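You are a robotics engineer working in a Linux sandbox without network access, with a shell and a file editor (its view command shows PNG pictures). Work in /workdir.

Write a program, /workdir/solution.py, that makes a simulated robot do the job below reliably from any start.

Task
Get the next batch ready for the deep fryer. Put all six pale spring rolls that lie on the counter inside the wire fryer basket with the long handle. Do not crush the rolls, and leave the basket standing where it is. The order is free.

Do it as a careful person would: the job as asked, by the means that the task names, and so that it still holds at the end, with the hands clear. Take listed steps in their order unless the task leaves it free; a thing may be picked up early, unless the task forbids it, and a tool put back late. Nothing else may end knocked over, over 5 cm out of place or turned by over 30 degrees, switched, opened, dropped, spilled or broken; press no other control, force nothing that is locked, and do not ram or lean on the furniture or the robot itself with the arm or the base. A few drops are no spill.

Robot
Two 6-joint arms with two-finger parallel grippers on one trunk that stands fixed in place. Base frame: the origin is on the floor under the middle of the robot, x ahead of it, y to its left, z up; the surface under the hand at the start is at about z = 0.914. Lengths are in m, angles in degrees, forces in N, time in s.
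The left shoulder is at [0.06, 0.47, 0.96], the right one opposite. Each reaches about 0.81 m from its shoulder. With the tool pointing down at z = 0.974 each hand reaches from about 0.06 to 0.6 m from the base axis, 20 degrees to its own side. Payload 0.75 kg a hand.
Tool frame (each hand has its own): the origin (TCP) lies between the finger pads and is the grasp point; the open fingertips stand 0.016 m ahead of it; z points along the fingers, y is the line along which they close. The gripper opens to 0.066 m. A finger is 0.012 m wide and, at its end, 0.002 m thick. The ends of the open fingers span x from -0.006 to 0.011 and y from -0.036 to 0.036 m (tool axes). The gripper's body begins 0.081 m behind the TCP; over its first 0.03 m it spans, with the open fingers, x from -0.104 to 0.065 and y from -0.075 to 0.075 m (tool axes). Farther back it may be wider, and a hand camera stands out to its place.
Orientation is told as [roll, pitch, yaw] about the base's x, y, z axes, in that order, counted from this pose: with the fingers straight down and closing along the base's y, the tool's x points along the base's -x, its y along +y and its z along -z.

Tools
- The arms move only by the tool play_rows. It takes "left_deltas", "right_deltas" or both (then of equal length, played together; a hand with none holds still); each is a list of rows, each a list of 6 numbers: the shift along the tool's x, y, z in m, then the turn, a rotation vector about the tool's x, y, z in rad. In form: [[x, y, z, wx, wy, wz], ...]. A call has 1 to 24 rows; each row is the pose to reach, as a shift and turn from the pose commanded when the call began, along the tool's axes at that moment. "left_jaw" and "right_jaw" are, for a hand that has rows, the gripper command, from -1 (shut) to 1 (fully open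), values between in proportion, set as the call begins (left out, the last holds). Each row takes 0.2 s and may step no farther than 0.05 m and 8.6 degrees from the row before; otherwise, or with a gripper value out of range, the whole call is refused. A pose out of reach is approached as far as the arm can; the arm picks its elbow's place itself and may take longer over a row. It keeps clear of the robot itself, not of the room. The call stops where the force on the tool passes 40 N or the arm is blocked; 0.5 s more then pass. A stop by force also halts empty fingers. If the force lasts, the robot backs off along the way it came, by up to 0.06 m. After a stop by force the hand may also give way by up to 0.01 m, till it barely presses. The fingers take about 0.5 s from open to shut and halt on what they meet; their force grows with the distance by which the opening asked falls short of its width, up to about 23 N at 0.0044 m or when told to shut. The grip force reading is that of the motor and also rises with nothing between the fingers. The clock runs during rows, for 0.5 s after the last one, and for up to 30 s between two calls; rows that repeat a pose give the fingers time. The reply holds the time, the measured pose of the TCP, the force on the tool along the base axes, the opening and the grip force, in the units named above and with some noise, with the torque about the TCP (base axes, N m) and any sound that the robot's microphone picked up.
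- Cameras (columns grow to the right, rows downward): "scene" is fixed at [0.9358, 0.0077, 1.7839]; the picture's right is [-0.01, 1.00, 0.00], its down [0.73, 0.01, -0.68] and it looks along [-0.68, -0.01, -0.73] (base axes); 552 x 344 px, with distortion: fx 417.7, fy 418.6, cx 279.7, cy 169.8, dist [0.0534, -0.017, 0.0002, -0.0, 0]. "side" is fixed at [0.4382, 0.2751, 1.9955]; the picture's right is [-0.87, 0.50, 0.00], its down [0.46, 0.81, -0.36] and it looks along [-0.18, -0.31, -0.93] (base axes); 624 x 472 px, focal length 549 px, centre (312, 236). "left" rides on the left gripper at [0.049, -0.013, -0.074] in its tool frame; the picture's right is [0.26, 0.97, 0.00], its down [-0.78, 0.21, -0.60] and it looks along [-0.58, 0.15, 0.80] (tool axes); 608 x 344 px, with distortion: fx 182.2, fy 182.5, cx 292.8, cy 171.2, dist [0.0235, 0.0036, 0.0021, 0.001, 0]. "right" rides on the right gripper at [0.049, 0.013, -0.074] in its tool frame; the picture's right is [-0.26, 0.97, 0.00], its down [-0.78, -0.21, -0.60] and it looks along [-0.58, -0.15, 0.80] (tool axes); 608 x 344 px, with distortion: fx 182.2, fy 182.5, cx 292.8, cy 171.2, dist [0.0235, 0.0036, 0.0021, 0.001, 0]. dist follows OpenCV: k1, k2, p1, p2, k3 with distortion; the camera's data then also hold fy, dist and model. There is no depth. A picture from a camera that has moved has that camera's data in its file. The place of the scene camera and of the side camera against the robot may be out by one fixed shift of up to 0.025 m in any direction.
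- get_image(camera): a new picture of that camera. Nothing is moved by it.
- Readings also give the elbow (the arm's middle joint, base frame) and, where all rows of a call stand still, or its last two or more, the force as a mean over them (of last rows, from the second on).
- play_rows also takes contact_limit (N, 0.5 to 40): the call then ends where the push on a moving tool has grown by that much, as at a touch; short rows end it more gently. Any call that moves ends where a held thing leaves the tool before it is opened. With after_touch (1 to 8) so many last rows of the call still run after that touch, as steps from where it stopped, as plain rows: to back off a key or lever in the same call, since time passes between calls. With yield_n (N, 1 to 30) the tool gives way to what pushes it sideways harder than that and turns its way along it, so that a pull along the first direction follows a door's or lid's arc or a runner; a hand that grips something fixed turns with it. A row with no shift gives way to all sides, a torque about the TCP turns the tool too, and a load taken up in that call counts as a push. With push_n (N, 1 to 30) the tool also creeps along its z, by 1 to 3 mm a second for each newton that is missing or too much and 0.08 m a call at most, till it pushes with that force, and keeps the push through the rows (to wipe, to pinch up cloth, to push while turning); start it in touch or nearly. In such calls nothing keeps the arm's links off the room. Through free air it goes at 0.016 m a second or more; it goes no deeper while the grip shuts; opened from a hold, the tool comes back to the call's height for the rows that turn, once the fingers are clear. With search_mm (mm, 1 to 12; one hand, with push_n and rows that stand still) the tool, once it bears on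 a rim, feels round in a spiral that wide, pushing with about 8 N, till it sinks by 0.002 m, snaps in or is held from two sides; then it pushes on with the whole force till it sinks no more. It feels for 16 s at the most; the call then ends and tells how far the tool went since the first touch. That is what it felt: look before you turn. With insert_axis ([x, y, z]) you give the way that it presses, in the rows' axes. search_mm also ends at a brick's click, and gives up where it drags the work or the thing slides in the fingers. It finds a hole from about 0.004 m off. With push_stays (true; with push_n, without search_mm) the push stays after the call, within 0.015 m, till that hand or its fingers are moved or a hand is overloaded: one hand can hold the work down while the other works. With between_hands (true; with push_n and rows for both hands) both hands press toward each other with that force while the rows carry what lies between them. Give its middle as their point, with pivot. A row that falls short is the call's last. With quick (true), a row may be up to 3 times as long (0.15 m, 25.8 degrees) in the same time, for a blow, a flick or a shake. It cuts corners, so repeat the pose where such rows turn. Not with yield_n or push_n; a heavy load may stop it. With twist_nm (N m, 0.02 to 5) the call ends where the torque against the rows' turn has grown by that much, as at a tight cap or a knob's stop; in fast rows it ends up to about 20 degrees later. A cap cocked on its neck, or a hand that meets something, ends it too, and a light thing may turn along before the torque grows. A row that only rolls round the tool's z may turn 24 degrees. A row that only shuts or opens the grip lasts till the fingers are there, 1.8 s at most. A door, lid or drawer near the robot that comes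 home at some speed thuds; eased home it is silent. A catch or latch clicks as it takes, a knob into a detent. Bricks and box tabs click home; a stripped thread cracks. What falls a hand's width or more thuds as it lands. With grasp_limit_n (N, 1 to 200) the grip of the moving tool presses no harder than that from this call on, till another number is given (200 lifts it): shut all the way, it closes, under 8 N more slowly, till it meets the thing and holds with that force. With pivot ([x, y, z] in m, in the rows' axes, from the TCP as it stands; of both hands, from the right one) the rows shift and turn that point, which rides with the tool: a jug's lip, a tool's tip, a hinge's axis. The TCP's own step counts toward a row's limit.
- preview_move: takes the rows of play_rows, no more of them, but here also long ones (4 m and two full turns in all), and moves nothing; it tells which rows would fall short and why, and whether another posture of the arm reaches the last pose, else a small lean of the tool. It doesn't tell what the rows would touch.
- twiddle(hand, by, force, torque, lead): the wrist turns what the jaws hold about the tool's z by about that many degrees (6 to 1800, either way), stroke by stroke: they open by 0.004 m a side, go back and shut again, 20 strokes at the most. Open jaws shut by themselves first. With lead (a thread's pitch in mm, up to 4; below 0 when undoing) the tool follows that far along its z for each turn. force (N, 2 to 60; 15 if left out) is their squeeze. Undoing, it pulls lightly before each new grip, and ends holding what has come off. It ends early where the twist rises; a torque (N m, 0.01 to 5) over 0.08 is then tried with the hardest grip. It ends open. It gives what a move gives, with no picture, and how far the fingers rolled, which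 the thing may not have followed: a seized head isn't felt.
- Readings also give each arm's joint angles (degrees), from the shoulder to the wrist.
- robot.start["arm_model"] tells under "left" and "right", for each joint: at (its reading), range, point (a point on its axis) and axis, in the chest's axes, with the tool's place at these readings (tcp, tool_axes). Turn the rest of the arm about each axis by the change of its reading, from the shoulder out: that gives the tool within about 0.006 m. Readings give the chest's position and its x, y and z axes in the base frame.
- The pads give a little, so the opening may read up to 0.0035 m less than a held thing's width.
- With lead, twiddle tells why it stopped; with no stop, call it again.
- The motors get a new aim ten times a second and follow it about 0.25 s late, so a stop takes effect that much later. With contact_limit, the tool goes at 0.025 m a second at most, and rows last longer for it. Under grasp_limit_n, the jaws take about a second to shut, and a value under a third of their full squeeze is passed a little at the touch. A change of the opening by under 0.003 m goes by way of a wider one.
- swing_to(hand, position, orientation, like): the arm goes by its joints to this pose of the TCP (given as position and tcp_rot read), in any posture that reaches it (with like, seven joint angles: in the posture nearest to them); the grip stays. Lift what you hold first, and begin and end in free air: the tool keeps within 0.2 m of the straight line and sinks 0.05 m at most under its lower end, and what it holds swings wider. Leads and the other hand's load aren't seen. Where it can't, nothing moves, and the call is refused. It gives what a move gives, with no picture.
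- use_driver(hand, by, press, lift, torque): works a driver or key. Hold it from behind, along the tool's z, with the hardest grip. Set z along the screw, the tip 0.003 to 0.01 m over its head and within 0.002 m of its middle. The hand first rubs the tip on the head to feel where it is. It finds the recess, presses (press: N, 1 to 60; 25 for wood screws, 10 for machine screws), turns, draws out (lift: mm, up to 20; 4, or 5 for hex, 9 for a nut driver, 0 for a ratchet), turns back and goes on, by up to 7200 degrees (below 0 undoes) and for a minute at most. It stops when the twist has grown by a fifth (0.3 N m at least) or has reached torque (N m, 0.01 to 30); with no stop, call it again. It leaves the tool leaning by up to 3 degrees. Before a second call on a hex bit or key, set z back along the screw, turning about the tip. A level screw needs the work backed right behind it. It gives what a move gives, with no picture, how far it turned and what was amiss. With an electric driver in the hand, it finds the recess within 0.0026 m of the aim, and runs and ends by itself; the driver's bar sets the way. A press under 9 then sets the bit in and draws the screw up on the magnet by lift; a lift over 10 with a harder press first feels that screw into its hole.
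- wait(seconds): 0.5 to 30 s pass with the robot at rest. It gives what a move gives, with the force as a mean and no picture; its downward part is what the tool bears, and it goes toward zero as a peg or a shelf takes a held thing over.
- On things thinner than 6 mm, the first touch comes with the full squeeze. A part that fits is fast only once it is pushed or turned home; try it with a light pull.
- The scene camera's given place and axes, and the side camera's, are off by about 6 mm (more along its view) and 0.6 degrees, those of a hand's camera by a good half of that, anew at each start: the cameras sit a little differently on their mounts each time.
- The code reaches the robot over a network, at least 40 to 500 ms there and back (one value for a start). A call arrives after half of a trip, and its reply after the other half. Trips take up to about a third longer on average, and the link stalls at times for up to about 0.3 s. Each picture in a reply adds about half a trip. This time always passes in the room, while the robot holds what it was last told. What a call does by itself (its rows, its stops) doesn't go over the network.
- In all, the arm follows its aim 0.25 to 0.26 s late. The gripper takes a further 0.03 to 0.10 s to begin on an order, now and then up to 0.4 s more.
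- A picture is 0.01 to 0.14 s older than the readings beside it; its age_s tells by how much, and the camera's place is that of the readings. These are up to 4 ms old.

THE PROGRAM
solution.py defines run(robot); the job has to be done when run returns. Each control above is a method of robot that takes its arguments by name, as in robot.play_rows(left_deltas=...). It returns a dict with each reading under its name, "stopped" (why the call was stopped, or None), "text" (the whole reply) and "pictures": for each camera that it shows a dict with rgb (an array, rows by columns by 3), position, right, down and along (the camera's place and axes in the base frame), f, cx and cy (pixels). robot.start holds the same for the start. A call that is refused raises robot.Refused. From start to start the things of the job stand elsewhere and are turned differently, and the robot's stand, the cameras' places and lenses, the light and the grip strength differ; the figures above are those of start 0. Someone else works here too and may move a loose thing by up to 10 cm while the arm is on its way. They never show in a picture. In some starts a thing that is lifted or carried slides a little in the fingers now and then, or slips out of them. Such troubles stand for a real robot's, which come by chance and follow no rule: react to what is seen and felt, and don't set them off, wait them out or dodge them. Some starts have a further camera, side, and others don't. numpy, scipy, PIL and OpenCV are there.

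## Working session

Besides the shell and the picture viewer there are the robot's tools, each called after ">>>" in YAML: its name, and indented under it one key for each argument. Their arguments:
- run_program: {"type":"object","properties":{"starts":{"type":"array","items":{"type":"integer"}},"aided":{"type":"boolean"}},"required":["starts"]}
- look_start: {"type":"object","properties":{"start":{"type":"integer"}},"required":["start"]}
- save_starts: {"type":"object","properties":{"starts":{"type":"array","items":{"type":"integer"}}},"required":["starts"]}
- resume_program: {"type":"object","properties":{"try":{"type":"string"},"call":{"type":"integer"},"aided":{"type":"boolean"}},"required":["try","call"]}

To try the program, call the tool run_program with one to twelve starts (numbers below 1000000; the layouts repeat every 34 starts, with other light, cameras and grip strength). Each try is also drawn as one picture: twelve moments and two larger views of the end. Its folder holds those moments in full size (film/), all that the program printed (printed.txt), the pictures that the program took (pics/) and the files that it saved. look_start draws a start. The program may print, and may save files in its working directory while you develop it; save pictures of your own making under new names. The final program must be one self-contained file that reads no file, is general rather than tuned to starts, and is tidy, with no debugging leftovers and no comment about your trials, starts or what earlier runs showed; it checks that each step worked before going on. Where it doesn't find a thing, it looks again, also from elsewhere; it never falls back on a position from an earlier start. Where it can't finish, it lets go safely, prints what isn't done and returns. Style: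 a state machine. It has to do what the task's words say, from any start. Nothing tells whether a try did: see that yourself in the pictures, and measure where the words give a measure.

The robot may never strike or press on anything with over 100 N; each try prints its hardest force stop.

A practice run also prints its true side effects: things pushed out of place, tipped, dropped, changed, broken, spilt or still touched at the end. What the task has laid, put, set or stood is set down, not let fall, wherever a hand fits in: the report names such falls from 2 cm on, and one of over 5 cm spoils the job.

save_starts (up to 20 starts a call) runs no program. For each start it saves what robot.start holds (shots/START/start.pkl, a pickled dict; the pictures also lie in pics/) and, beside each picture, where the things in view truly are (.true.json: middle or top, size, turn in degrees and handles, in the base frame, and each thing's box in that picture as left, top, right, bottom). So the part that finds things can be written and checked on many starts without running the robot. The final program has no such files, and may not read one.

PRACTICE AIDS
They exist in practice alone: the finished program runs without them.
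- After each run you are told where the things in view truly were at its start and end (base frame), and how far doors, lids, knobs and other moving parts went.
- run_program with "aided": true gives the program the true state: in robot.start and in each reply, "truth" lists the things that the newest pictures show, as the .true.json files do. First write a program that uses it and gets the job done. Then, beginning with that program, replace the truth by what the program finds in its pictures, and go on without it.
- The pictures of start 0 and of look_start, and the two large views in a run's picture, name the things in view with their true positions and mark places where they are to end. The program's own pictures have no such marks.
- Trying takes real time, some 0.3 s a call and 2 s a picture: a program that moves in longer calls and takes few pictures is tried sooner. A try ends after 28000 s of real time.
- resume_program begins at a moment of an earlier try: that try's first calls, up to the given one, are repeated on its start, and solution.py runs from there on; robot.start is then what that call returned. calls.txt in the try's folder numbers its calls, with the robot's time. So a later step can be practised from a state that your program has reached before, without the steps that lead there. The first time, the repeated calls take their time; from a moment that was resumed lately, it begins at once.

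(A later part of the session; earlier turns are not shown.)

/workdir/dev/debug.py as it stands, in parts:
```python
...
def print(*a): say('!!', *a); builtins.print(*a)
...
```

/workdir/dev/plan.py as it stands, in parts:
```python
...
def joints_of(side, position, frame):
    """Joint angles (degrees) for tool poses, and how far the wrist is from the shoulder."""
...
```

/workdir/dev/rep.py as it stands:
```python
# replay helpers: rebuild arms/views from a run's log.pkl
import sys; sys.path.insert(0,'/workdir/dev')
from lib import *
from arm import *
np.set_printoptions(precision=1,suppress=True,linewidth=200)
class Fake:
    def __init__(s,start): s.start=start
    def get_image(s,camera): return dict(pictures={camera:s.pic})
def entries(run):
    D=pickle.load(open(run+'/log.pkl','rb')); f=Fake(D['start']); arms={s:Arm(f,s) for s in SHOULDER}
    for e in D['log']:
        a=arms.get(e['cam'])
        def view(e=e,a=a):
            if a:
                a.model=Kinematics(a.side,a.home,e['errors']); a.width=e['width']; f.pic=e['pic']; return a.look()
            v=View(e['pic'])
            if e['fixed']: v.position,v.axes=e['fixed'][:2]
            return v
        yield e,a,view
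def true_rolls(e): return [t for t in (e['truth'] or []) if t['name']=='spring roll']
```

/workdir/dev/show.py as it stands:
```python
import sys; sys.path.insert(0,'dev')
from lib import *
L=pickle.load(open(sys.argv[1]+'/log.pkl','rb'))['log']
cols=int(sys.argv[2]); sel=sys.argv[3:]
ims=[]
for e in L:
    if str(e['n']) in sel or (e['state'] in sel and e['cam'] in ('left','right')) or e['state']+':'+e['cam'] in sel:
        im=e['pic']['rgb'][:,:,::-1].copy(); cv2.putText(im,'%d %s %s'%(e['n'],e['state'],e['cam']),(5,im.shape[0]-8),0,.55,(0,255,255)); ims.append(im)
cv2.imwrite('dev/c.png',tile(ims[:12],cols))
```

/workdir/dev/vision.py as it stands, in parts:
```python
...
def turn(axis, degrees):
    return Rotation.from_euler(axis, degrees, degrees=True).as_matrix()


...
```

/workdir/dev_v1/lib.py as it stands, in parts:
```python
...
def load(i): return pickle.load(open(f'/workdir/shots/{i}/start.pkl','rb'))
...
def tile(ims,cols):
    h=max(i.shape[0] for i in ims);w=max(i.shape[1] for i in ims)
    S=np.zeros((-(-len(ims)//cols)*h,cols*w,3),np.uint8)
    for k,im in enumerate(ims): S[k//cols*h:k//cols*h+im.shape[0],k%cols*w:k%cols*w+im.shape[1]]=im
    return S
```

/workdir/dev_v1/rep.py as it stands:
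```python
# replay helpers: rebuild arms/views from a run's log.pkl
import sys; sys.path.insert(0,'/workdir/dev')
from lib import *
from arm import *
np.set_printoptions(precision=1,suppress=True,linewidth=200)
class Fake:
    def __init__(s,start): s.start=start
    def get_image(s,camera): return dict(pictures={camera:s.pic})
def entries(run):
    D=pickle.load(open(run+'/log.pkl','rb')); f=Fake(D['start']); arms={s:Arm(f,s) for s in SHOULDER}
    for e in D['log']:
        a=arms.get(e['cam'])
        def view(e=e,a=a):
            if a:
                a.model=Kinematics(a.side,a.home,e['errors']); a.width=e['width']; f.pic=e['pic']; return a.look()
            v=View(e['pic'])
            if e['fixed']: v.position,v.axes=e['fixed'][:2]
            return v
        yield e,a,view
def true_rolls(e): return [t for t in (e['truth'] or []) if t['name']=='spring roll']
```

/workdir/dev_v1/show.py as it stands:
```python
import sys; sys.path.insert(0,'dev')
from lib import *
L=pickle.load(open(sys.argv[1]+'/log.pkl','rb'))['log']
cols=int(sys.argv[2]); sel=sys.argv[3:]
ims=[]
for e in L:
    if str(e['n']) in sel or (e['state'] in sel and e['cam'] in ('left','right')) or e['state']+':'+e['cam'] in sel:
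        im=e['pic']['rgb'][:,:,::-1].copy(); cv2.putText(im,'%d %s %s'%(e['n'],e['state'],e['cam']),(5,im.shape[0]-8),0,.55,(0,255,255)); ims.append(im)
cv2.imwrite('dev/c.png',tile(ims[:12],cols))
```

```bash
cd /workdir
cut -c1-200 runs/012_start25/trace.txt | head -150; tail -1 runs/012_start2/trace.txt runs/012_start6/trace.txt runs/012_start25/trace.txt
```

```text
FIND_BASKET  (call 0, t=0)
CALIBRATE  (call 2, t=0)
    basket [ 496.4 -106.6] 6.2 [([0.495, -0.108, 0.918], 6.0)] misfit [1.  1.2 0.5 0.9 0.3 0.5 0.9 0.3 0.2 0.6] shares [np.float64(0.42), np.float64(0.89)]
     left [-0.3  0.8 -0.6  1.8 -0.2  1.8  0.3  2.5  2.1  3.7 -0.7 -2.4  0.  -0.   0.1]
     right [ 0.9 -0.5 -0.4 -2.5  0.8  0.7 -0.4 -2.4 -3.7  3.3  1.6 -2.4  0.1  0.1 -0. ]
CHOOSE  (call 31, t=68)
    waiting ['664,126,6(0.86)', '537,103,115(0.79)', '522,-275,89(0.70)', '418,139,112(0.75)', '427,-328,44(0.70)', '575,-412,128(0.72)']
    plan left [663.8 126. ] [-26.    9.6 -97.6  -0.1   5.4   8.8  39.1  27. ] cost,gap,fall,strain [127.9   2.9   8.9   0. ]
APPROACH  (call 34, t=68)
    sight 36 [657.8 128.4] 6 score 0.86 al 2 ac -3 z 0 yaw 0 tilt 2
    way [ 0.   0.  62.   0.  39.1 27. ] cost,gap [ 8.6 51.9]
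GRASP  (call 37, t=77)
    sight 40 None
CHOOSE  (call 42, t=83)
    waiting ['659,126,6(0.81)', '522,-274,89(0.71)', '576,-413,129(0.74)', '427,-328,43(0.71)', '412,139,110(0.70)', '532,99,120(0.62)']
    plan right [411.6 138.7] [ 43.9  13.7  66.8   3.7 -13.1   3.   29.7   0.1] cost,gap,fall,strain [12.  18.   5.9  0. ]
APPROACH  (call 46, t=90)
    sight 48 [409.5 151.1] 110 score 0.74 al -10 ac 2 z 1 yaw 2 tilt 0
    way [  0.  -28.   40.    0.   29.7   0.1] cost,gap [39.3 23.6]
GRASP  (call 49, t=94)
    sight 53 [409.9 152.2] 113 score 0.69 al -11 ac 3 z 1 yaw -1 tilt 0
      follow 55 err mm [0.7 0.2 0.8] F 37
      close 56 -> 0.0255 8.2 N
CARRY  (call 58, t=106)
    held 60 [ 4.  17.3 30.6] slid 1.0 match 0.75 w 0.0246 true [11.6 -0.4 11.9]
    place [ 43.8  13.3  67.7   2.4 -29.3   3.   29.9   0. ] cost,gap,fall,strain [10.9 18.5  4.9  0. ]
SET_DOWN  (call 61, t=109)
      follow 65 err mm [-1.2  0.3 -0.7] F 5
INSPECT  (call 69, t=123)
CHOOSE  (call 71, t=126)
    waiting ['664,126,6(0.87)', '522,-275,89(0.72)', '537,103,115(0.78)', '574,-410,128(0.73)', '426,-328,43(0.69)']
    laid ['al -12 ac 1 z 1 yaw 2 tilt 0']
    plan left [537.2 102.6] [ -20.8   52.4 -171.4    6.4   49.3    7.7   11.3   22.8] cost,gap,fall,strain [115.3   4.   12.8   0. ]
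APPROACH  (call 75, t=132)
    sight 77 [534.3 102.1] 114 score 0.86 al 0 ac 0 z 0 yaw 0 tilt 0
    way [ 1.   0.  62.   0.  11.3 22.8] cost,gap [ 2.7 57.8]
GRASP  (call 78, t=135)
    sight 81 [535.1 101. ] 114 score 0.87 al 1 ac 1 z 0 yaw 0 tilt 0
      follow 83 err mm [-0.   1.2 -0.1] F 8
      close 84 -> 0.0270 4.1 N
CARRY  (call 86, t=147)
    held 88 [-20.3   9.6  11.1] slid 0.6 match 0.65 w 0.0264 true [-18.    0.6  10.1]
    place [ 19.6  54.7  -9.3  -9.8 -48.4   6.   11.1   0. ] cost,gap,fall,strain [118.    4.   14.1   0. ]
SET_DOWN  (call 89, t=152)
    call 93 stopped: stopped in row 2 (left hand): the force on the tool passed its limit at 40 N (the readings are from after the stop); the commanded pose is now the measured one []
!! SET_DOWN was cut short: stopped in row 2 (left hand): the force on the tool passed its limit at 40 N (the readings are from after the stop); the commanded pose is now the measured one
RECOVER  (call 93, t=161)
    held 96 [-20.3   9.6  11.1] slid 0.0 match 0.25 w 0.0180 true [-17.4  -0.   10.5]
CARRY  (call 96, t=163)
    held 98 [-20.3   9.6  11.1] slid 0.0 match 0.28 w 0.0180 true [-18.1  -0.4  10.1]
    place [ 19.   54.9  -9.2 -10.8 -48.7   5.9  11.1   0. ] cost,gap,fall,strain [115.6   4.   12.9   0. ]
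SET_DOWN  (call 99, t=168)
    call 102 stopped: stopped in row 7 (left hand): the force on the tool passed its limit at 40 N (the readings are from after the stop); the commanded pose is now the measured one []
!! SET_DOWN was cut short: stopped in row 7 (left hand): the force on the tool passed its limit at 40 N (the readings are from after the stop); the commanded pose is now the measured one
RECOVER  (call 102, t=176)
    held 105 [-20.3   9.6  11.1] slid 0.0 match 0.25 w 0.0180 true [-17.9  -0.4  11. ]
CARRY  (call 105, t=178)
    held 107 [-20.3   9.6  11.1] slid 0.0 match 0.24 w 0.0180 true [-18.1   0.2  11.4]
    BASKET MOVED [ 500.7 -112.8] 6.4
    held 110 [-20.3   9.6  11.1] slid 0.0 match 0.26 w 0.0180 true [-18.1  -0.5  10.8]
    place [ 18.9  54.9  -9.2 -10.9 -48.6   5.9  11.1   0. ] cost,gap,fall,strain [115.5   4.   12.8   0. ]
SET_DOWN  (call 111, t=188)
    call 114 stopped: stopped in row 6 (left hand): the force on the tool passed its limit at 40 N (the readings are from after the stop); the commanded pose is now the measured one []
!! SET_DOWN was cut short: stopped in row 6 (left hand): the force on the tool passed its limit at 40 N (the readings are from after the stop); the commanded pose is now the measured one
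RECOVER  (call 114, t=195)
    held 117 [-20.3   9.6  11.1] slid 0.0 match 0.30 w 0.0180 true [-17.9   0.1  10.8]
CARRY  (call 117, t=198)
    held 119 [-20.3   9.6  11.1] slid 0.0 match 0.24 w 0.0180 true [-17.7  -0.3  11.5]
    place [ 19.   54.8  -9.4 -10.9 -48.6   5.9  11.1   0. ] cost,gap,fall,strain [115.4   4.   12.8   0. ]
SET_DOWN  (call 120, t=202)
    call 123 stopped: stopped in row 6 (left hand): the force on the tool passed its limit at 40 N (the readings are from after the stop); the commanded pose is now the measured one []
!! SET_DOWN was cut short: stopped in row 6 (left hand): the force on the tool passed its limit at 40 N (the readings are from after the stop); the commanded pose is now the measured one
RECOVER  (call 123, t=210)
    held 126 [-20.3   9.6  11.1] slid 0.0 match 0.19 w 0.0174 true [-17.7  -0.7  10.2]
CARRY  (call 126, t=213)
    held 128 [-20.3   9.6  11.1] slid 0.0 match 0.19 w 0.0174 true [-17.9  -0.9  11.4]
    BASKET MOVED [ 504.4 -117.5] 6.7
    held 131 [-20.3   9.6  11.1] slid 0.0 match 0.22 w 0.0174 true [-18.1  -0.2  11.1]
    place [ 18.9  54.7  -9.3 -10.7 -48.2   5.6  11.1   0. ] cost,gap,fall,strain [115.2   4.   12.7   0. ]
SET_DOWN  (call 132, t=222)
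    call 135 stopped: stopped in row 6 (left hand): the force on the tool passed its limit at 40 N (the readings are from after the stop); the commanded pose is now the measured one []
!! SET_DOWN was cut short: stopped in row 6 (left hand): the force on the tool passed its limit at 40 N (the readings are from after the stop); the commanded pose is now the measured one
RECOVER  (call 135, t=229)
    held 138 [-20.3   9.6  11.1] slid 0.0 match 0.19 w 0.0171 true [-17.9  -0.7  10.9]
CARRY  (call 138, t=232)
    held 140 [-20.3   9.6  11.1] slid 0.0 match 0.22 w 0.0171 true [-17.3  -0.5  11.6]
    BASKET MOVED [ 506.6 -121.7] 6.5
    held 143 [-20.3   9.6  11.1] slid 0.0 match 0.18 w 0.0171 true [-17.8  -0.7  10.5]
    place [ 11.6  54.8  -9.   -7.4 -48.9   3.2  11.1   0. ] cost,gap,fall,strain [113.6   4.   11.2   0. ]
SET_DOWN  (call 144, t=240)
    call 147 stopped: stopped in row 6 (left hand): the force on the tool passed its limit at 40 N (the readings are from after the stop); the commanded pose is now the measured one []
!! SET_DOWN was cut short: stopped in row 6 (left hand): the force on the tool passed its limit at 40 N (the readings are from after the stop); the commanded pose is now the measured one
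RECOVER  (call 147, t=248)
    held 150 [-20.3   9.6  11.1] slid 0.0 match 0.21 w 0.0171 true [-17.4  -1.2  11. ]
CARRY  (call 150, t=251)
    held 152 [-20.3   9.6  11.1] slid 0.0 match 0.19 w 0.0171 true [-16.9  -0.8  11.3]
    place [ 11.7  54.8  -9.1  -7.4 -48.9   3.1  11.1   0. ] cost,gap,fall,strain [113.4   4.   11.1   0. ]
SET_DOWN  (call 153, t=255)
    call 156 stopped: stopped in row 6 (left hand): the force on the tool passed its limit at 40 N (the readings are from after the stop); the commanded pose is now the measured one []
!! SET_DOWN was cut short: stopped in row 6 (left hand): the force on the tool passed its limit at 40 N (the readings are from after the stop); the commanded pose is now the measured one
RECOVER  (call 156, t=263)
    held 159 [-20.3   9.6  11.1] slid 0.0 match 0.20 w 0.0171 true [-17.8  -0.4  11.5]
CARRY  (call 159, t=266)
    held 161 [-20.3   9.6  11.1] slid 0.0 match 0.18 w 0.0171 true [-17.6  -0.8  11.1]
    BASKET MOVED [ 511.3 -123.9] 5.9
    held 164 [-20.3   9.6  11.1] slid 0.0 match 0.17 w 0.0171 true [-18.2  -0.4  10.7]
    place [ 11.7  54.8  -9.1  -7.4 -48.9   3.1  11.1   0. ] cost,gap,fall,strain [113.2   4.   11.1   0. ]
SET_DOWN  (call 165, t=275)
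    call 168 stopped: stopped in row 6 (left hand): the force on the tool passed its limit at 40 N (the readings are from after the stop); the commanded pose is now the measured one []
!! SET_DOWN was cut short: stopped in row 6 (left hand): the force on the tool passed its limit at 40 N (the readings are from after the stop); the commanded pose is now the measured one
RECOVER  (call 168, t=282)
    held 171 [-20.3   9.6  11.1] slid 0.0 match 0.21 w 0.0171 true [-18.1  -0.8  11.8]
CARRY  (call 171, t=285)
    held 173 [-20.3   9.6  11.1] slid 0.0 match 0.20 w 0.0171 true [-17.8  -0.8  11.4]
    place [ 11.7  54.8  -9.1  -7.4 -48.9   3.1  11.1   0. ] cost,gap,fall,strain [113.2   4.   11.1   0. ]
SET_DOWN  (call 174, t=289)
    call 178 stopped: stopped in row 18 (left hand): the force on the tool passed its limit at 40 N (the readings are from after the stop); the commanded pose is now the measured one []
!! SET_DOWN was cut short: stopped in row 18 (left hand): the force on the tool passed its limit at 40 N (the readings are from after the stop); the commanded pose is now the measured one
RECOVER  (call 178, t=302)
INSPECT  (call 181, t=306)
CHOOSE  (call 183, t=309)
    BASKET MOVED [ 513.9 -128.8] 5.7
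    waiting ['664,126,6(0.87)', '576,-412,128(0.73)', '426,-328,43(0.70)', '521,-275,90(0.62)']
    laid ['al -11 ac -14 z 1 yaw -19 tilt 0']
    plan right [ 575.6 -412.2] [  1.5   6.4  90.    1.3  -9.5   3.   11.  -10.6] cost,gap,fall,strain [10.6 19.9  4.1  0. ]
APPROACH  (call 187, t=314)
    sight 189 [ 580.1 -417.4] 129 score 0.75 al 4 ac 2 z 0 yaw 0 tilt 0
    way [  1.    0.   62.    0.   11.  -10.6] cost,gap [  1.2 133. ]
GRASP  (call 190, t=317)
    sight 193 [ 576.4 -412.8] 128 score 0.73 al -2 ac 2 z 0 yaw 1 tilt 0
      follow 195 err mm [-0.6  0.9 -1.3] F 9
      close 196 -> 0.0237 4.0 N
CARRY  (call 198, t=329)
    held 201 [10.5  2.6 10.9] slid 0.2 match 0.70 w 0.0234 true [14.1 -0.4  2.4]
    place [-4.6  6.3 90.   2.4 -2.6  3.  10.8  0. ] cost,gap,fall,strain [11.2 24.4  5.   0. ]
SET_DOWN  (call 202, t=337)
      follow 206 err mm [ 0.7  0.4 -1.3] F 28
INSPECT  (call 210, t=351)
CHOOSE  (call 212, t=353)
    waiting ['664,126,6(0.87)', '426,-328,43(0.69)', '521,-275,91(0.63)']
    laid ['al -11 ac -14 z 1 yaw -19 tilt 0', 'al -5 ac 0 z 0 yaw 0 tilt 1']
    plan right [ 426.2 -328.3] [ 40.5  10.  -90.   -0.8  23.3   3.    3.8  -7.5] cost,gap,fall,strain [15.4 20.9  7.5  0. ]
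APPROACH  (call 215, t=353)
    sight 217 [ 424.3 -333.7] 43 score 0.81 al -5 ac -0 z 0 yaw -0 tilt 0
    way [ 0.   0.  62.   0.   3.8 -7.5] cost,gap [ 0.8 27.8]
GRASP  (call 218, t=360)
    sight 221 [ 424.5 -333.1] 43 score 0.84 al -5 ac -1 z 0 yaw 0 tilt 0
      follow 223 err mm [-0.9  1.  -1. ] F 7
      close 224 -> 0.0258 7.1 N
CARRY  (call 226, t=371)tail: option used in invalid context -- 1
```

View /workdir/runs/012_start25/film.png

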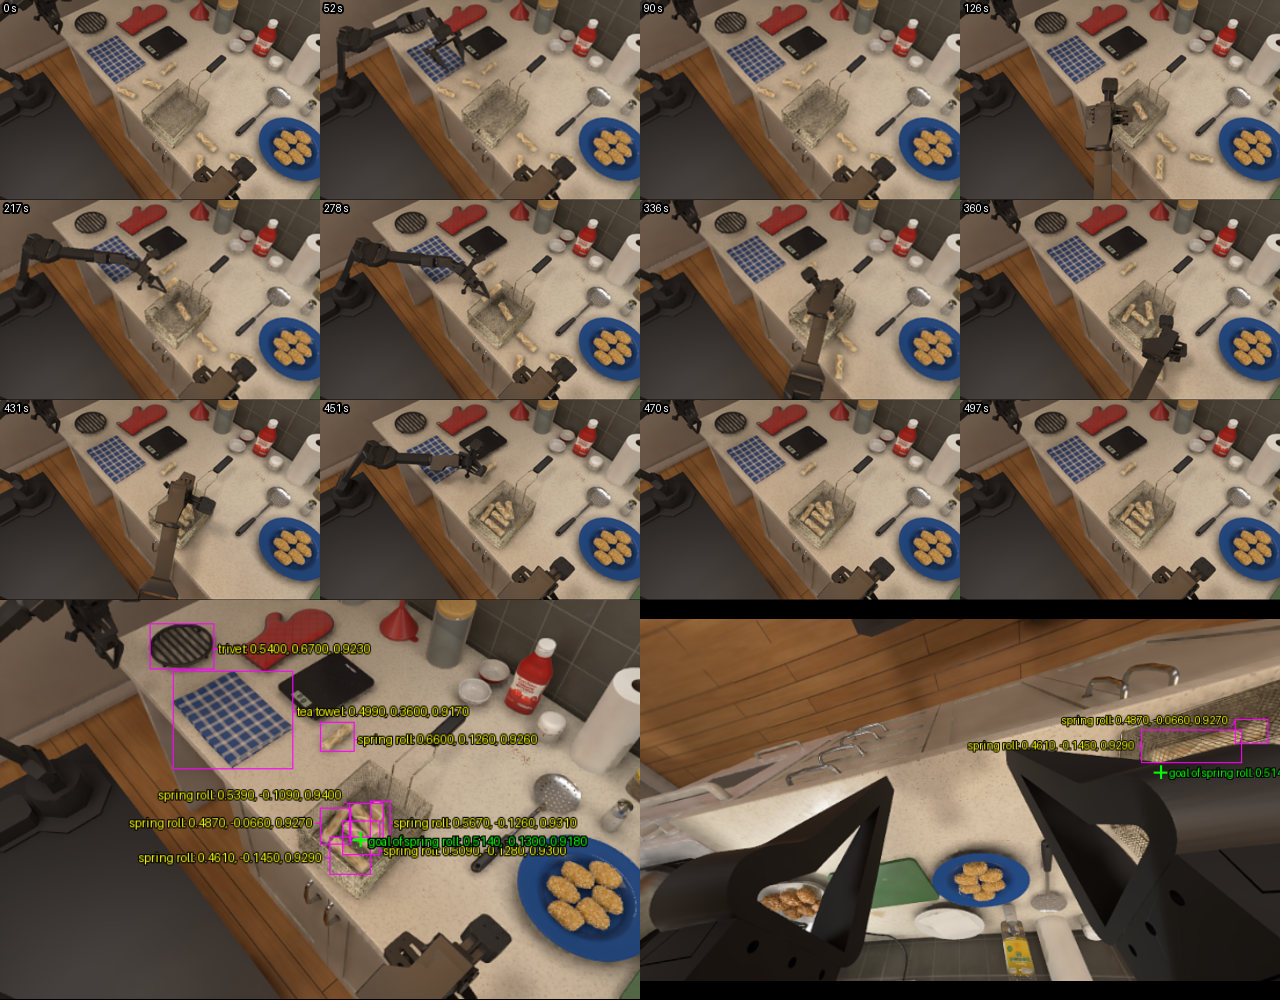

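```bash
cd /workdir && for s in 2 6 25; do tail -n1 runs/012_start$s/trace.txt; done; tail -n +151 runs/012_start25/trace.txt | cut -c1-170 | grep -v "^  *laid" | tail -n 42; for s in 2 6; do echo == $s; grep -E "plan|place|way|close|held|sight|follow|basket" runs/012_start$s/trace.txt | cut -c1-150; done
```

```text
real 605 s, cpu 55 s
real 683 s, cpu 58 s
real 1176 s, cpu 125 s
CHOOSE  (call 239, t=393)
    waiting ['664,126,6(0.87)', '521,-275,90(0.65)']
    plan right [ 520.5 -274.8] [-50.4  -8.5 -89.8  -2.9 -17.9   3.   -3.8 -14.7] cost,gap,fall,strain [16.1 18.4  5.3  0. ]
APPROACH  (call 242, t=393)
    sight 244 [ 522.5 -277.5] 90 score 0.72 al -3 ac 3 z -1 yaw 0 tilt 1
    way [  1.    0.   62.    0.   -3.8 -14.7] cost,gap [ 1.4 18.1]
GRASP  (call 245, t=400)
    sight 248 [ 521.6 -279.1] 90 score 0.69 al -1 ac 2 z -1 yaw -0 tilt 1
      follow 250 err mm [-0.1 -0.5 -1.3] F 10
      close 251 -> 0.0243 3.8 N
CARRY  (call 253, t=412)
    held 255 [16.4  6.3 -7. ] slid 3.5 match 0.80 w 0.0228 true [15.1 -0.3  6.9]
    place [-49.3  -8.4 -89.9  -4.7 -17.5   4.2  -3.9   0. ] cost,gap,fall,strain [34.2 18.8  8.   0. ]
SET_DOWN  (call 256, t=415)
      follow 260 err mm [ 0.1  0.2 -3.2] F 36
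INSPECT  (call 264, t=429)
CHOOSE  (call 266, t=431)
    waiting ['664,126,6(0.87)']
    plan left [663.9 126.2] [-15.3  17.2 -90.7  -9.3   4.3   3.1  42.1  22.4] cost,gap,fall,strain [130.7   3.1  11.8   0. ]
APPROACH  (call 270, t=441)
    sight 272 None
CHOOSE  (call 272, t=444)
    waiting ['660,126,6(0.81)']
    plan left [659.7 126. ] [  1.2  20.3 -90.5 -24.5   1.3   3.1  42.5   4. ] cost,gap,fall,strain [139.9   3.6  21.8   0. ]
APPROACH  (call 275, t=444)
    sight 277 [660.  128.1] 6 score 0.85 al -0 ac -2 z 0 yaw 0 tilt 2
    way [ 0.   0.  50.   4.  42.5  4. ] cost,gap [ 8.3 80.3]
GRASP  (call 278, t=450)
    sight 282 None
CHOOSE  (call 284, t=459)
    waiting ['663,126,5(0.82)']
    plan left [663.  126.3] [-16.8  13.3 -88.4 -14.9  -6.4   3.1  47.1  10.8] cost,gap,fall,strain [126.2   3.4  14.6   0. ]
APPROACH  (call 287, t=459)
    sight 289 None
CHOOSE  (call 289, t=465)
    waiting ['660,126,6(0.81)']
SEARCH  (call 292, t=465)
    waiting ['657,128,4(0.82)']
FINISH  (call 311, t=494)
!! Not done: only 4 of 6 rolls are known to be in the basket.
!! A roll seems to lie at [0.7 0.1 0.9].
real 1176 s, cpu 125 s
== 2
    basket [492.4 -47.7] -0.7 [([0.49, -0.05, 0.918], 0.0)] misfit [0.7 0.6 0.4 0.6 0.8 0.5 0.9 0.8 0.6 0.2] shares [np.float64(0.64), np.float64(0.85
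    plan left [462.6 143.9] [ 54.1 -10.7 -84.9 -10.1  40.2   3.   21.3 -16.5] cost,gap,fall,strain [12.  17.9 11.1  0. ]
    sight 39 [456.4 148.2] 10 score 0.71 al -4 ac -1 z 1 yaw 1 tilt 0
    way [  0.    0.   62.    0.   21.3 -16.5] cost,gap [ 2.4 22.9]
    sight 43 [462.1 149.3] 10 score 0.68 al -9 ac -1 z 1 yaw 1 tilt 0
      follow 45 err mm [-0.4  0.7 -1.6] F 5
      close 46 -> 0.0277 7.2 N
    held 50 [17.5  0.6 22.2] slid 1.3 match 0.55 w 0.0265 true [18.2 -1.  -2.1]
    place [ 54.2 -10.9 -84.7 -11.   40.3   3.2  21.3   0. ] cost,gap,fall,strain [13.  17.9 12.   0. ]
      follow 55 err mm [-0.6  0.7 -4.9] F 27
    plan left [595.8 127.5] [ 51.9  -8.6 -58.9  -7.8  36.9   3.6  29.    7.5] cost,gap,fall,strain [23.6 18.  11.8  0. ]
    sight 66 [591.9 131.7] 125 score 0.89 al 2 ac 3 z 0 yaw 1 tilt 2
    way [ 1.   0.  62.   0.  29.   7.5] cost,gap [ 3.6 63.1]
    sight 70 [593.  127.9] 125 score 0.87 al 6 ac 2 z 0 yaw 1 tilt 2
      follow 72 err mm [0.4 0.2 0.2] F 22
      close 73 -> 0.0234 5.3 N
    held 77 [-0.4 14.4 33.2] slid 6.0 match 0.41 w 0.0230 true [ 0.  -0.3 10.2]
    held 80 [-0.4 14.5 33.3] slid 0.0 match 0.43 w 0.0231 true [ 0.5 -0.6 10.5]
    place [ 52.1  -8.7 -59.7  -2.6  39.6   3.   33.2   0. ] cost,gap,fall,strain [21.7 18.  10.4  0. ]
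      follow 85 err mm [-1.  -0.2 -3.8] F 28
    plan left [417.8  70. ] [ 43.5 -15.1  49.2 -10.3 -48.6   6.7   3.   26.8] cost,gap,fall,strain [44.2 17.6 12.5  0. ]
    sight 96 [412.3  70.5] 5 score 0.67 al -5 ac -0 z 0 yaw -2 tilt 0
    way [ 1.  24.  40.   0.   3.  26.8] cost,gap [29.9  7.1]
    sight 101 [408.4  70.8] 3 score 0.68 al -1 ac -1 z 0 yaw -0 tilt 0
      follow 103 err mm [-0.6  0.5 -0.2] F 6
      close 104 -> 0.0252 3.4 N
    held 109 [-24.   14.2   3. ] slid 0.3 match 0.46 w 0.0239 true [-27.2   1.1  13.3]
    place [ 52.7  14.5  69.1  16.  -43.6   3.    3.2   0. ] cost,gap,fall,strain [32.8 16.3 14.8  0. ]
      follow 114 err mm [ 0.7 -0.9  1.5] F 20
    plan right [ 443.9 -410.5] [ -1.4  -4.2 -90.   -0.1   1.4   3.3 -12.6 -11. ] cost,gap,fall,strain [11.  18.1  3.4  0. ]
    sight 126 [ 442.  -410.9] 12 score 0.84 al -0 ac -2 z -1 yaw -0 tilt 1
    way [  0.    0.   62.    0.  -12.6 -11. ] cost,gap [  1.3 186.6]
    sight 130 [ 442.8 -411.4] 10 score 0.82 al -1 ac -1 z -1 yaw 2 tilt 1
      follow 132 err mm [-0.6 -0.5 -0.7] F 16
      close 133 -> 0.0244 7.0 N
    held 137 [ 11.8   9.9 -13. ] slid 0.0 match 0.82 w 0.0235 true [ 9.9 -0.9 10.6]
    place [ -1.5  -4.2 -90.   -1.8   1.8   3.  -13.    0. ] cost,gap,fall,strain [10.9 18.5  4.5  0. ]
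      follow 142 err mm [0.7 1.6 9.6] F 27
    plan right [ 367.4 -240.7] [  3.   -9.2  90.   -0.  -15.1   3.    3.3  -6.3] cost,gap,fall,strain [19.6 18.3  8.5  0. ]
    sight 154 [ 368.5 -245.7] 167 score 0.76 al -1 ac 2 z 0 yaw 0 tilt 0
    way [ 0.   0.  62.   0.   3.3 -6.3] cost,gap [ 0.8 35.4]
    sight 158 [ 369.1 -246.4] 167 score 0.66 al -0 ac 2 z 0 yaw -0 tilt 0
      follow 160 err mm [ 0.6 -0.1  0.6] F 7
      close 161 -> 0.0256 5.0 N
    held 165 [7.  5.6 3.2] slid 0.1 match 0.75 w 0.0253 true [10.5  0.6  5. ]
    place [  2.6  -9.1  89.9   0.2 -14.9   3.    3.2   0. ] cost,gap,fall,strain [19.8 18.   8.6  0. ]
      follow 170 err mm [ 0.9 -1.5 -0.6] F 9
    plan right [ 476.1 -266.4] [ 1.4  0.2 90.2  0.1 -8.6  3.  14.2  2.7] cost,gap,fall,strain [37.9 19.2 14.   0. ]
    sight 181 [ 475.4 -268.4] 108 score 0.77 al 2 ac 2 z 0 yaw 1 tilt 0
    way [ 0.   0.  62.   0.  14.2  2.7] cost,gap [ 0.9 63.4]
    sight 185 [ 473.9 -267.9] 107 score 0.75 al 1 ac 1 z 0 yaw 2 tilt 0
      follow 187 err mm [ 0.5  2.2 -0. ] F 7
      close 188 -> 0.0232 6.0 N
    held 192 [ 2.2  6.6 16.2] slid 2.7 match 0.77 w 0.0225 true [-0.2  1.3  8.1]
    place [ 1.4  0.2 90.2  0.1 -8.6  3.  14.3  0. ] cost,gap,fall,strain [37.9 19.5 14.   0. ]
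      follow 197 err mm [-1.6  1.5  0.6] F 6
!! Done: 6 rolls are in the basket.
== 6
    basket [493.7  29.7] 3.6 [([0.491, 0.027, 0.918], 4.0)] misfit [0.4 0.7 0.2 0.5 0.7 0.6 0.5 0.5 0.7 0.3] shares [np.float64(0.71), np.float64(0.88
    plan right [ 525.8 -289.4] [ 40.1   2.8  90.   -6.8 -30.3   3.   20.  -26.9] cost,gap,fall,strain [ 9.8 18.5  8.4  0. ]
    sight 35 [ 522.9 -291. ] 63 score 0.61 al -1 ac -1 z 0 yaw -1 tilt 0
    way [  0.    0.   62.    0.   20.  -26.9] cost,gap [  3.9 149.3]
    sight 39 [ 522.5 -290.7] 61 score 0.62 al -1 ac -1 z 0 yaw 1 tilt 0
      follow 41 err mm [ 0.1 -0.2  0.9] F 7
      close 42 -> 0.0233 7.8 N
    held 46 [28.  -2.2 20.9] slid 1.3 match 0.70 w 0.0221 true [27.1  2.2 -6.3]
    place [ 40.7   2.8  90.   -7.4 -30.3   3.   20.    0. ] cost,gap,fall,strain [11.7 19.2  9.   0.1]
      follow 51 err mm [-0.7 -0.1 -0.1] F 23
    plan right [ 382.6 -231.5] [ 39.5   4.1  71.3  -5.4 -29.8   3.   23.8 -11.8] cost,gap,fall,strain [21.9 18.8 11.5  0. ]
    sight 62 [ 391.5 -227.7] 51 score 0.82 al -8 ac -2 z 0 yaw 1 tilt 0
    way [  0.    0.   62.    0.   23.8 -11.8] cost,gap [  2.6 106. ]
    sight 66 [ 392.8 -226.3] 52 score 0.80 al -10 ac -2 z 0 yaw 0 tilt 0
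      follow 68 err mm [0.5 0.6 0.8] F 7
      close 69 -> 0.0260 8.1 N
    held 73 [12.7  3.4 23.3] slid 0.4 match 0.72 w 0.0244 true [19.   0.8 -2.7]
    place [ 39.9   4.1  72.8  -4.2 -31.3   3.   23.7   0. ] cost,gap,fall,strain [21.2 18.3 11.1  0. ]
      follow 78 err mm [ 1.3 -1.4  4. ] F 11
    plan right [ 499.2 -139.4] [ -2.9  30.  -16.5 -21.6  22.3   3.   10.1 -10.4] cost,gap,fall,strain [36.6 14.3  6.9  0. ]
    sight 89 [ 500.  -139.7] 92 score 0.68 al -3 ac 2 z -1 yaw 0 tilt 1
    way [  0.    0.   62.    0.   10.1 -10.4] cost,gap [ 1.1 23.3]
    sight 93 None
    plan left [378.7 282. ] [  3.7  16.1 -61.6 -27.4  11.6   3.   -6.  -19.4] cost,gap,fall,strain [30.  18.2 10.   0. ]
    sight 101 [374.7 283.7] 27 score 0.67 al -2 ac -1 z 1 yaw 1 tilt 0
    way [  1.    0.   62.    0.   -6.  -19.4] cost,gap [ 2.1 79.8]
    sight 105 None
    plan left [631.7 261.1] [ 43.5   3.   89.9  -1.  -21.6   3.  -20.1  10.3] cost,gap,fall,strain [30.5 23.5 13.   0. ]
    sight 112 [632.4 261.8] 4 score 0.85 al -3 ac -4 z 0 yaw 1 tilt 2
    way [  1.    0.   50.    4.  -20.1  10.3] cost,gap [ 3.3 54. ]
    sight 117 [630.4 260.2] 4 score 0.75 al -1 ac -2 z 0 yaw 1 tilt 2
      follow 119 err mm [-1.8  0.2 -2.7] F 24
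      close 120 -> 0.0235 4.6 N
    held 125 [ -7.9   2.6 -19.7] slid 0.6 match 0.80 w 0.0235 true [-6.9  3.1  2. ]
    place [ -7.5  11.   90.    3.2  -0.4   3.  -19.8   0. ] cost,gap,fall,strain [44.4 12.9  5.6  0. ]
      follow 130 err mm [ 0.7 -0.8  4.1] F 10
    plan left [481.2 262.7] [  8.2   3.9 -94.   -6.8  21.2   3.    0.2  -4.4] cost,gap,fall,strain [24.3 14.1  7.5  0. ]
    sight 141 [472.4 265.1] 90 score 0.79 al -5 ac 2 z 0 yaw -0 tilt 0
    way [ 0.   0.  62.   0.   0.2 -4.4] cost,gap [ 0.7 86.8]
    sight 145 [472.3 267.4] 90 score 0.80 al -7 ac 2 z 0 yaw -0 tilt 0
      follow 147 err mm [-0.7 -0.8 -0.2] F 8
      close 148 -> 0.0262 4.4 N
    held 153 [ 6.7  4.9 -1.1] slid 0.9 match 0.39 w 0.0254 true [ 9.1 -3.1  2.5]
    place [ 13.4  -4.5 -90.7 -11.9  21.7   3.   -0.1   0. ] cost,gap,fall,strain [24.6 16.8 10.9  0. ]
      follow 158 err mm [-0.4 -0.4  2.7] F 10
    plan right [ 501.  -138.6] [ 42.   -6.2 100.6 -19.6 -44.6   3.   -7.1 -24.3] cost,gap,fall,strain [47.7 19.9 18.5  0. ]
    sight 170 [ 498.4 -141. ] 91 score 0.57 al -2 ac 0 z -1 yaw 1 tilt 1
    way [  1.    0.   62.    0.   -7.1 -24.3] cost,gap [ 2.9 53.8]
    sight 174 [ 499.1 -142.9] 92 score 0.65 al -0 ac 1 z -1 yaw 0 tilt 1
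      follow 176 err mm [ 0.5  0.1 -3.1] F 14
      close 177 -> 0.0252 4.9 N
    held 182 [26.8  8.9 -8.3] slid 2.8 match 0.69 w 0.0231 true [27.5  1.8  5.4]
    place [ 54.4  18.9 128.  -27.2 -44.7   3.2  -6.7   0. ] cost,gap,fall,strain [48.6 17.3 15.6  0. ]
      follow 187 err mm [ 0.   1.3 -5. ] F 18
    plan left [376.4 280.9] [ -38.3  -33.6 -167.7   27.7   20.5    3.    19.7    7.6] cost,gap,fall,strain [38.4 18.1  5.   0. ]
    sight 199 [379.4 285. ] 28 score 0.77 al -7 ac 0 z 1 yaw -0 tilt 0
    way [ 0.   0.  50.  -4.  19.7  7.6] cost,gap [ 3.1 72.9]
    sight 204 [381.2 285.7] 27 score 0.81 al -9 ac 0 z 1 yaw 1 tilt 0
      follow 206 err mm [-0.4 -0.8  1.2] F 9
      close 207 -> 0.0273 8.9 N
    held 212 [-4.  11.3 22.4] slid 3.1 match 0.53 w 0.0256 true [-4.1  0.9  6.8]
    place [ -38.3  -33.6 -167.7   27.7   20.5    3.    19.7    0. ] cost,gap,fall,strain [38.4 18.2  5.   0. ]
      follow 217 err mm [-0.8 -0.3  0.6] F 14
!! Done: 6 rolls are in the basket.
```

```bash
cd /workdir
cat > dev/t_force.py <<'E'
from rep import *
rows=[]
for run in sys.argv[1:]:
    D=pickle.load(open(run+'/log.pkl','rb'))
    for m in D['moves']:
        r=m['reply']; side='left' if 'left_deltas' in m['kw'] or m['kw'].get('hand')=='left' else 'right'
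        fr=turn('xyz',r[side+'_tcp_rot'])*[-1,1,-1]; q,reach=joints_of(side,np.array(r[side+'_position']),fr)
        rows.append((reach,np.linalg.norm(r[side+'_contact_force']),q[2],q[4]))
rows=np.array(rows)
for lo in np.r_[.3,.4,.45,.5,.53,np.arange(.55,.61,.005)]:
    hi=lo+(.005 if lo>=.549 else {.3:.1,.4:.05,.45:.05,.5:.03,.53:.02}[round(lo,2)])
    s=rows[(rows[:,0]>=lo)&(rows[:,0]<hi)]
    if len(s): print('%.3f n=%3d  F median %.0f p90 %.0f max %.0f'%(lo,len(s),np.median(s[:,1]),np.percentile(s[:,1],90),s[:,1].max()))
E
python3 dev/t_force.py runs/012_start2 runs/012_start6 runs/012_start25; python3 dev/show.py runs/012_start25 3 36 40 272 282 289 88 96 113 70; cp dev/c.png dev/c0.png;  python3 dev/show.py runs/012_start6 3 89 93 101 105 170 35; cp dev/c.png dev/c1.png
```

```text
0.300 n= 14  F median 8 p90 14 max 16
0.400 n= 20  F median 8 p90 11 max 17
0.450 n= 56  F median 13 p90 18 max 23
0.500 n= 42  F median 9 p90 20 max 22
0.530 n= 51  F median 18 p90 26 max 40
0.550 n= 25  F median 17 p90 29 max 36
0.555 n= 16  F median 22 p90 28 max 36
0.560 n=  7  F median 23 p90 26 max 27
0.565 n= 15  F median 27 p90 32 max 33
0.570 n= 19  F median 25 p90 29 max 33
0.575 n= 37  F median 22 p90 31 max 34
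0.580 n= 27  F median 26 p90 32 max 36
0.585 n= 45  F median 22 p90 35 max 37
0.590 n= 71  F median 20 p90 34 max 38
0.595 n=  2  F median 37 p90 37 max 37
```

View /workdir/dev/c0.png

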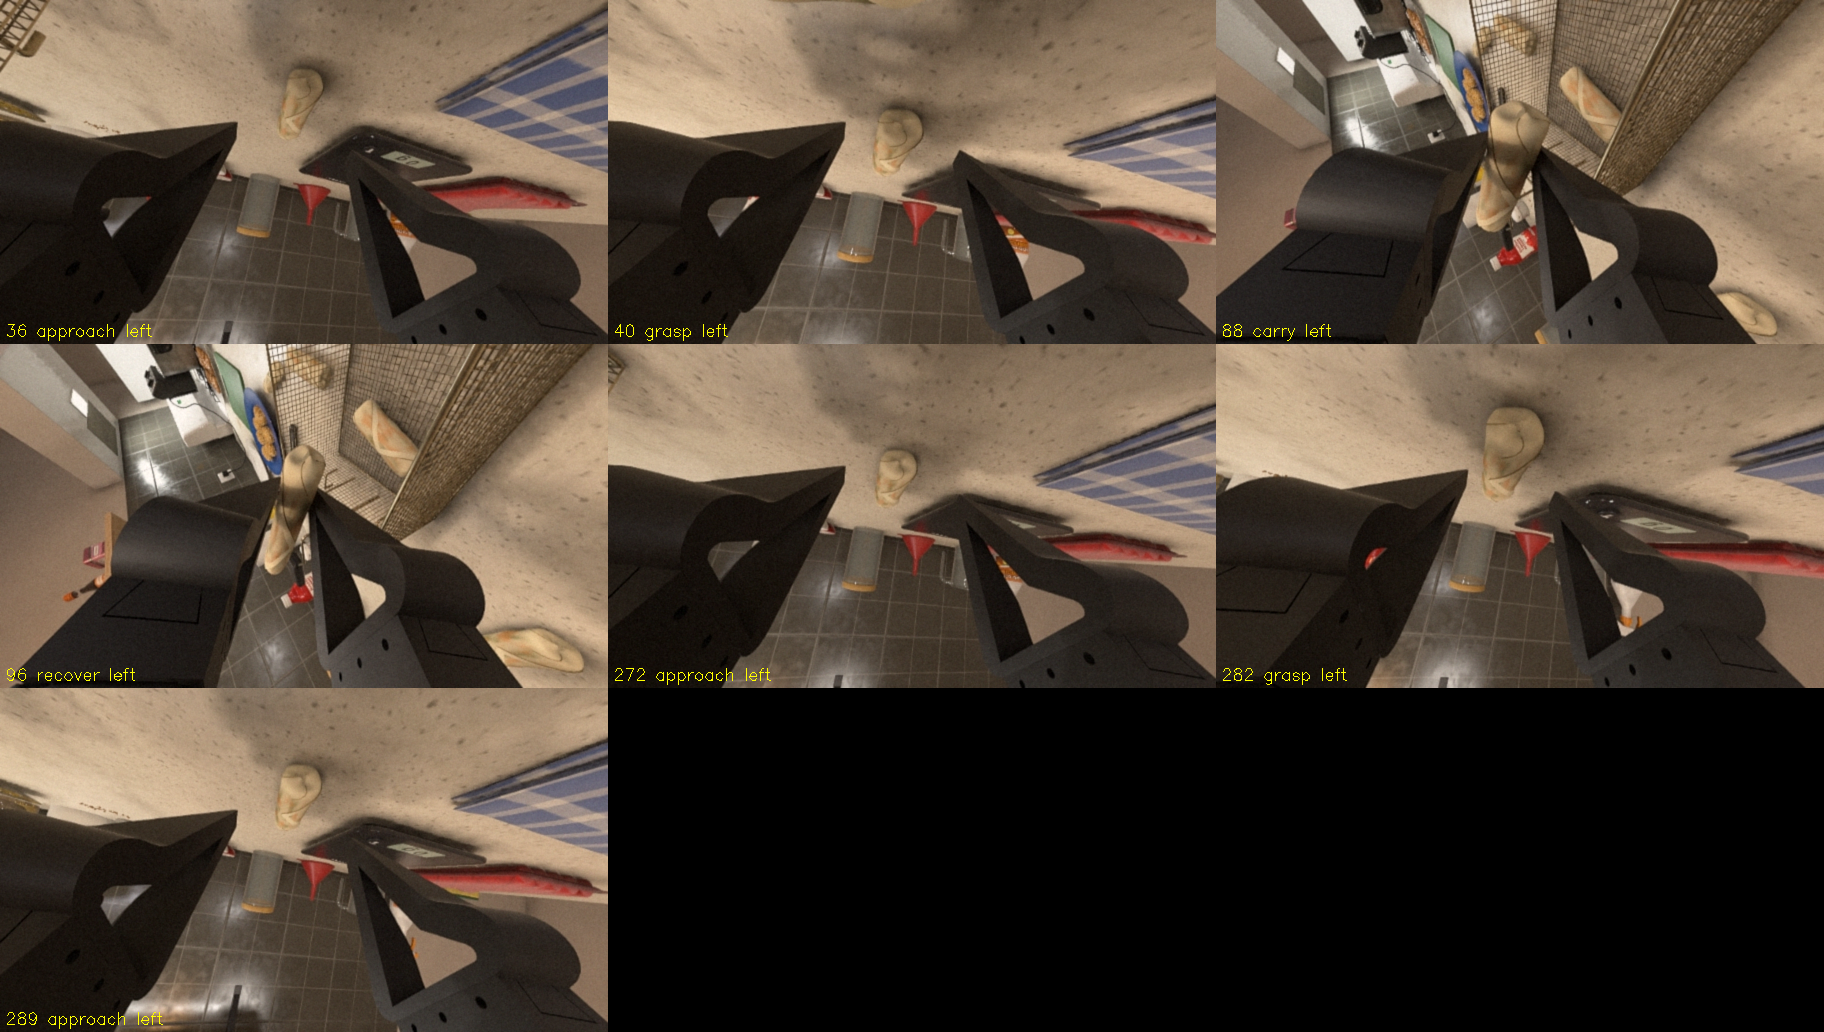

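View /workdir/dev/c1.png

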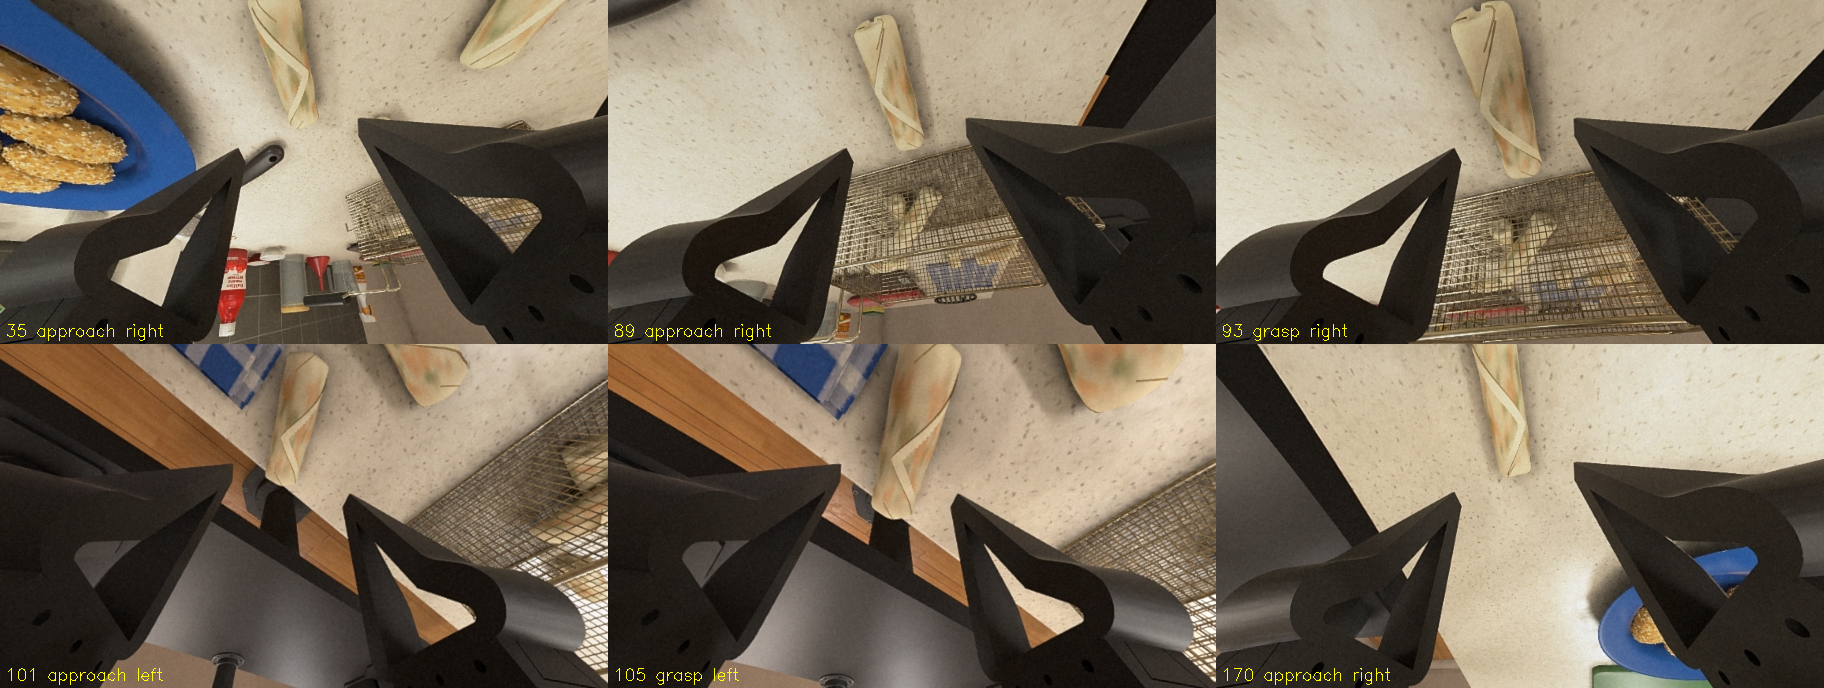

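```bash
cd /workdir && cat > dev/t_masks.py <<'E'
from rep import *
ims=[]
for spec in sys.argv[1:]:
    run,ns=spec.split(':'); ns=[int(n) for n in ns.split(',')]
    for e,a,view in entries('runs/'+run):
        if e['n'] in ns:
            v=view(); im=e['pic']['rgb'][:,:,::-1].copy()
            y=cv2.applyColorMap(np.clip((v.yellow+.1)/.6*255,0,255).astype(np.uint8),cv2.COLORMAP_JET)
            p=np.dstack([v.pastry*255]*3).astype(np.uint8); p[v.open<.5]=(90,0,0)
            ims+=[im,y,p]
cv2.imwrite('dev/c.png',tile(ims,3))
E
python3 dev/t_masks.py 012_start6:93,105,170,137 012_start25:282
```

```text
(no output)
```

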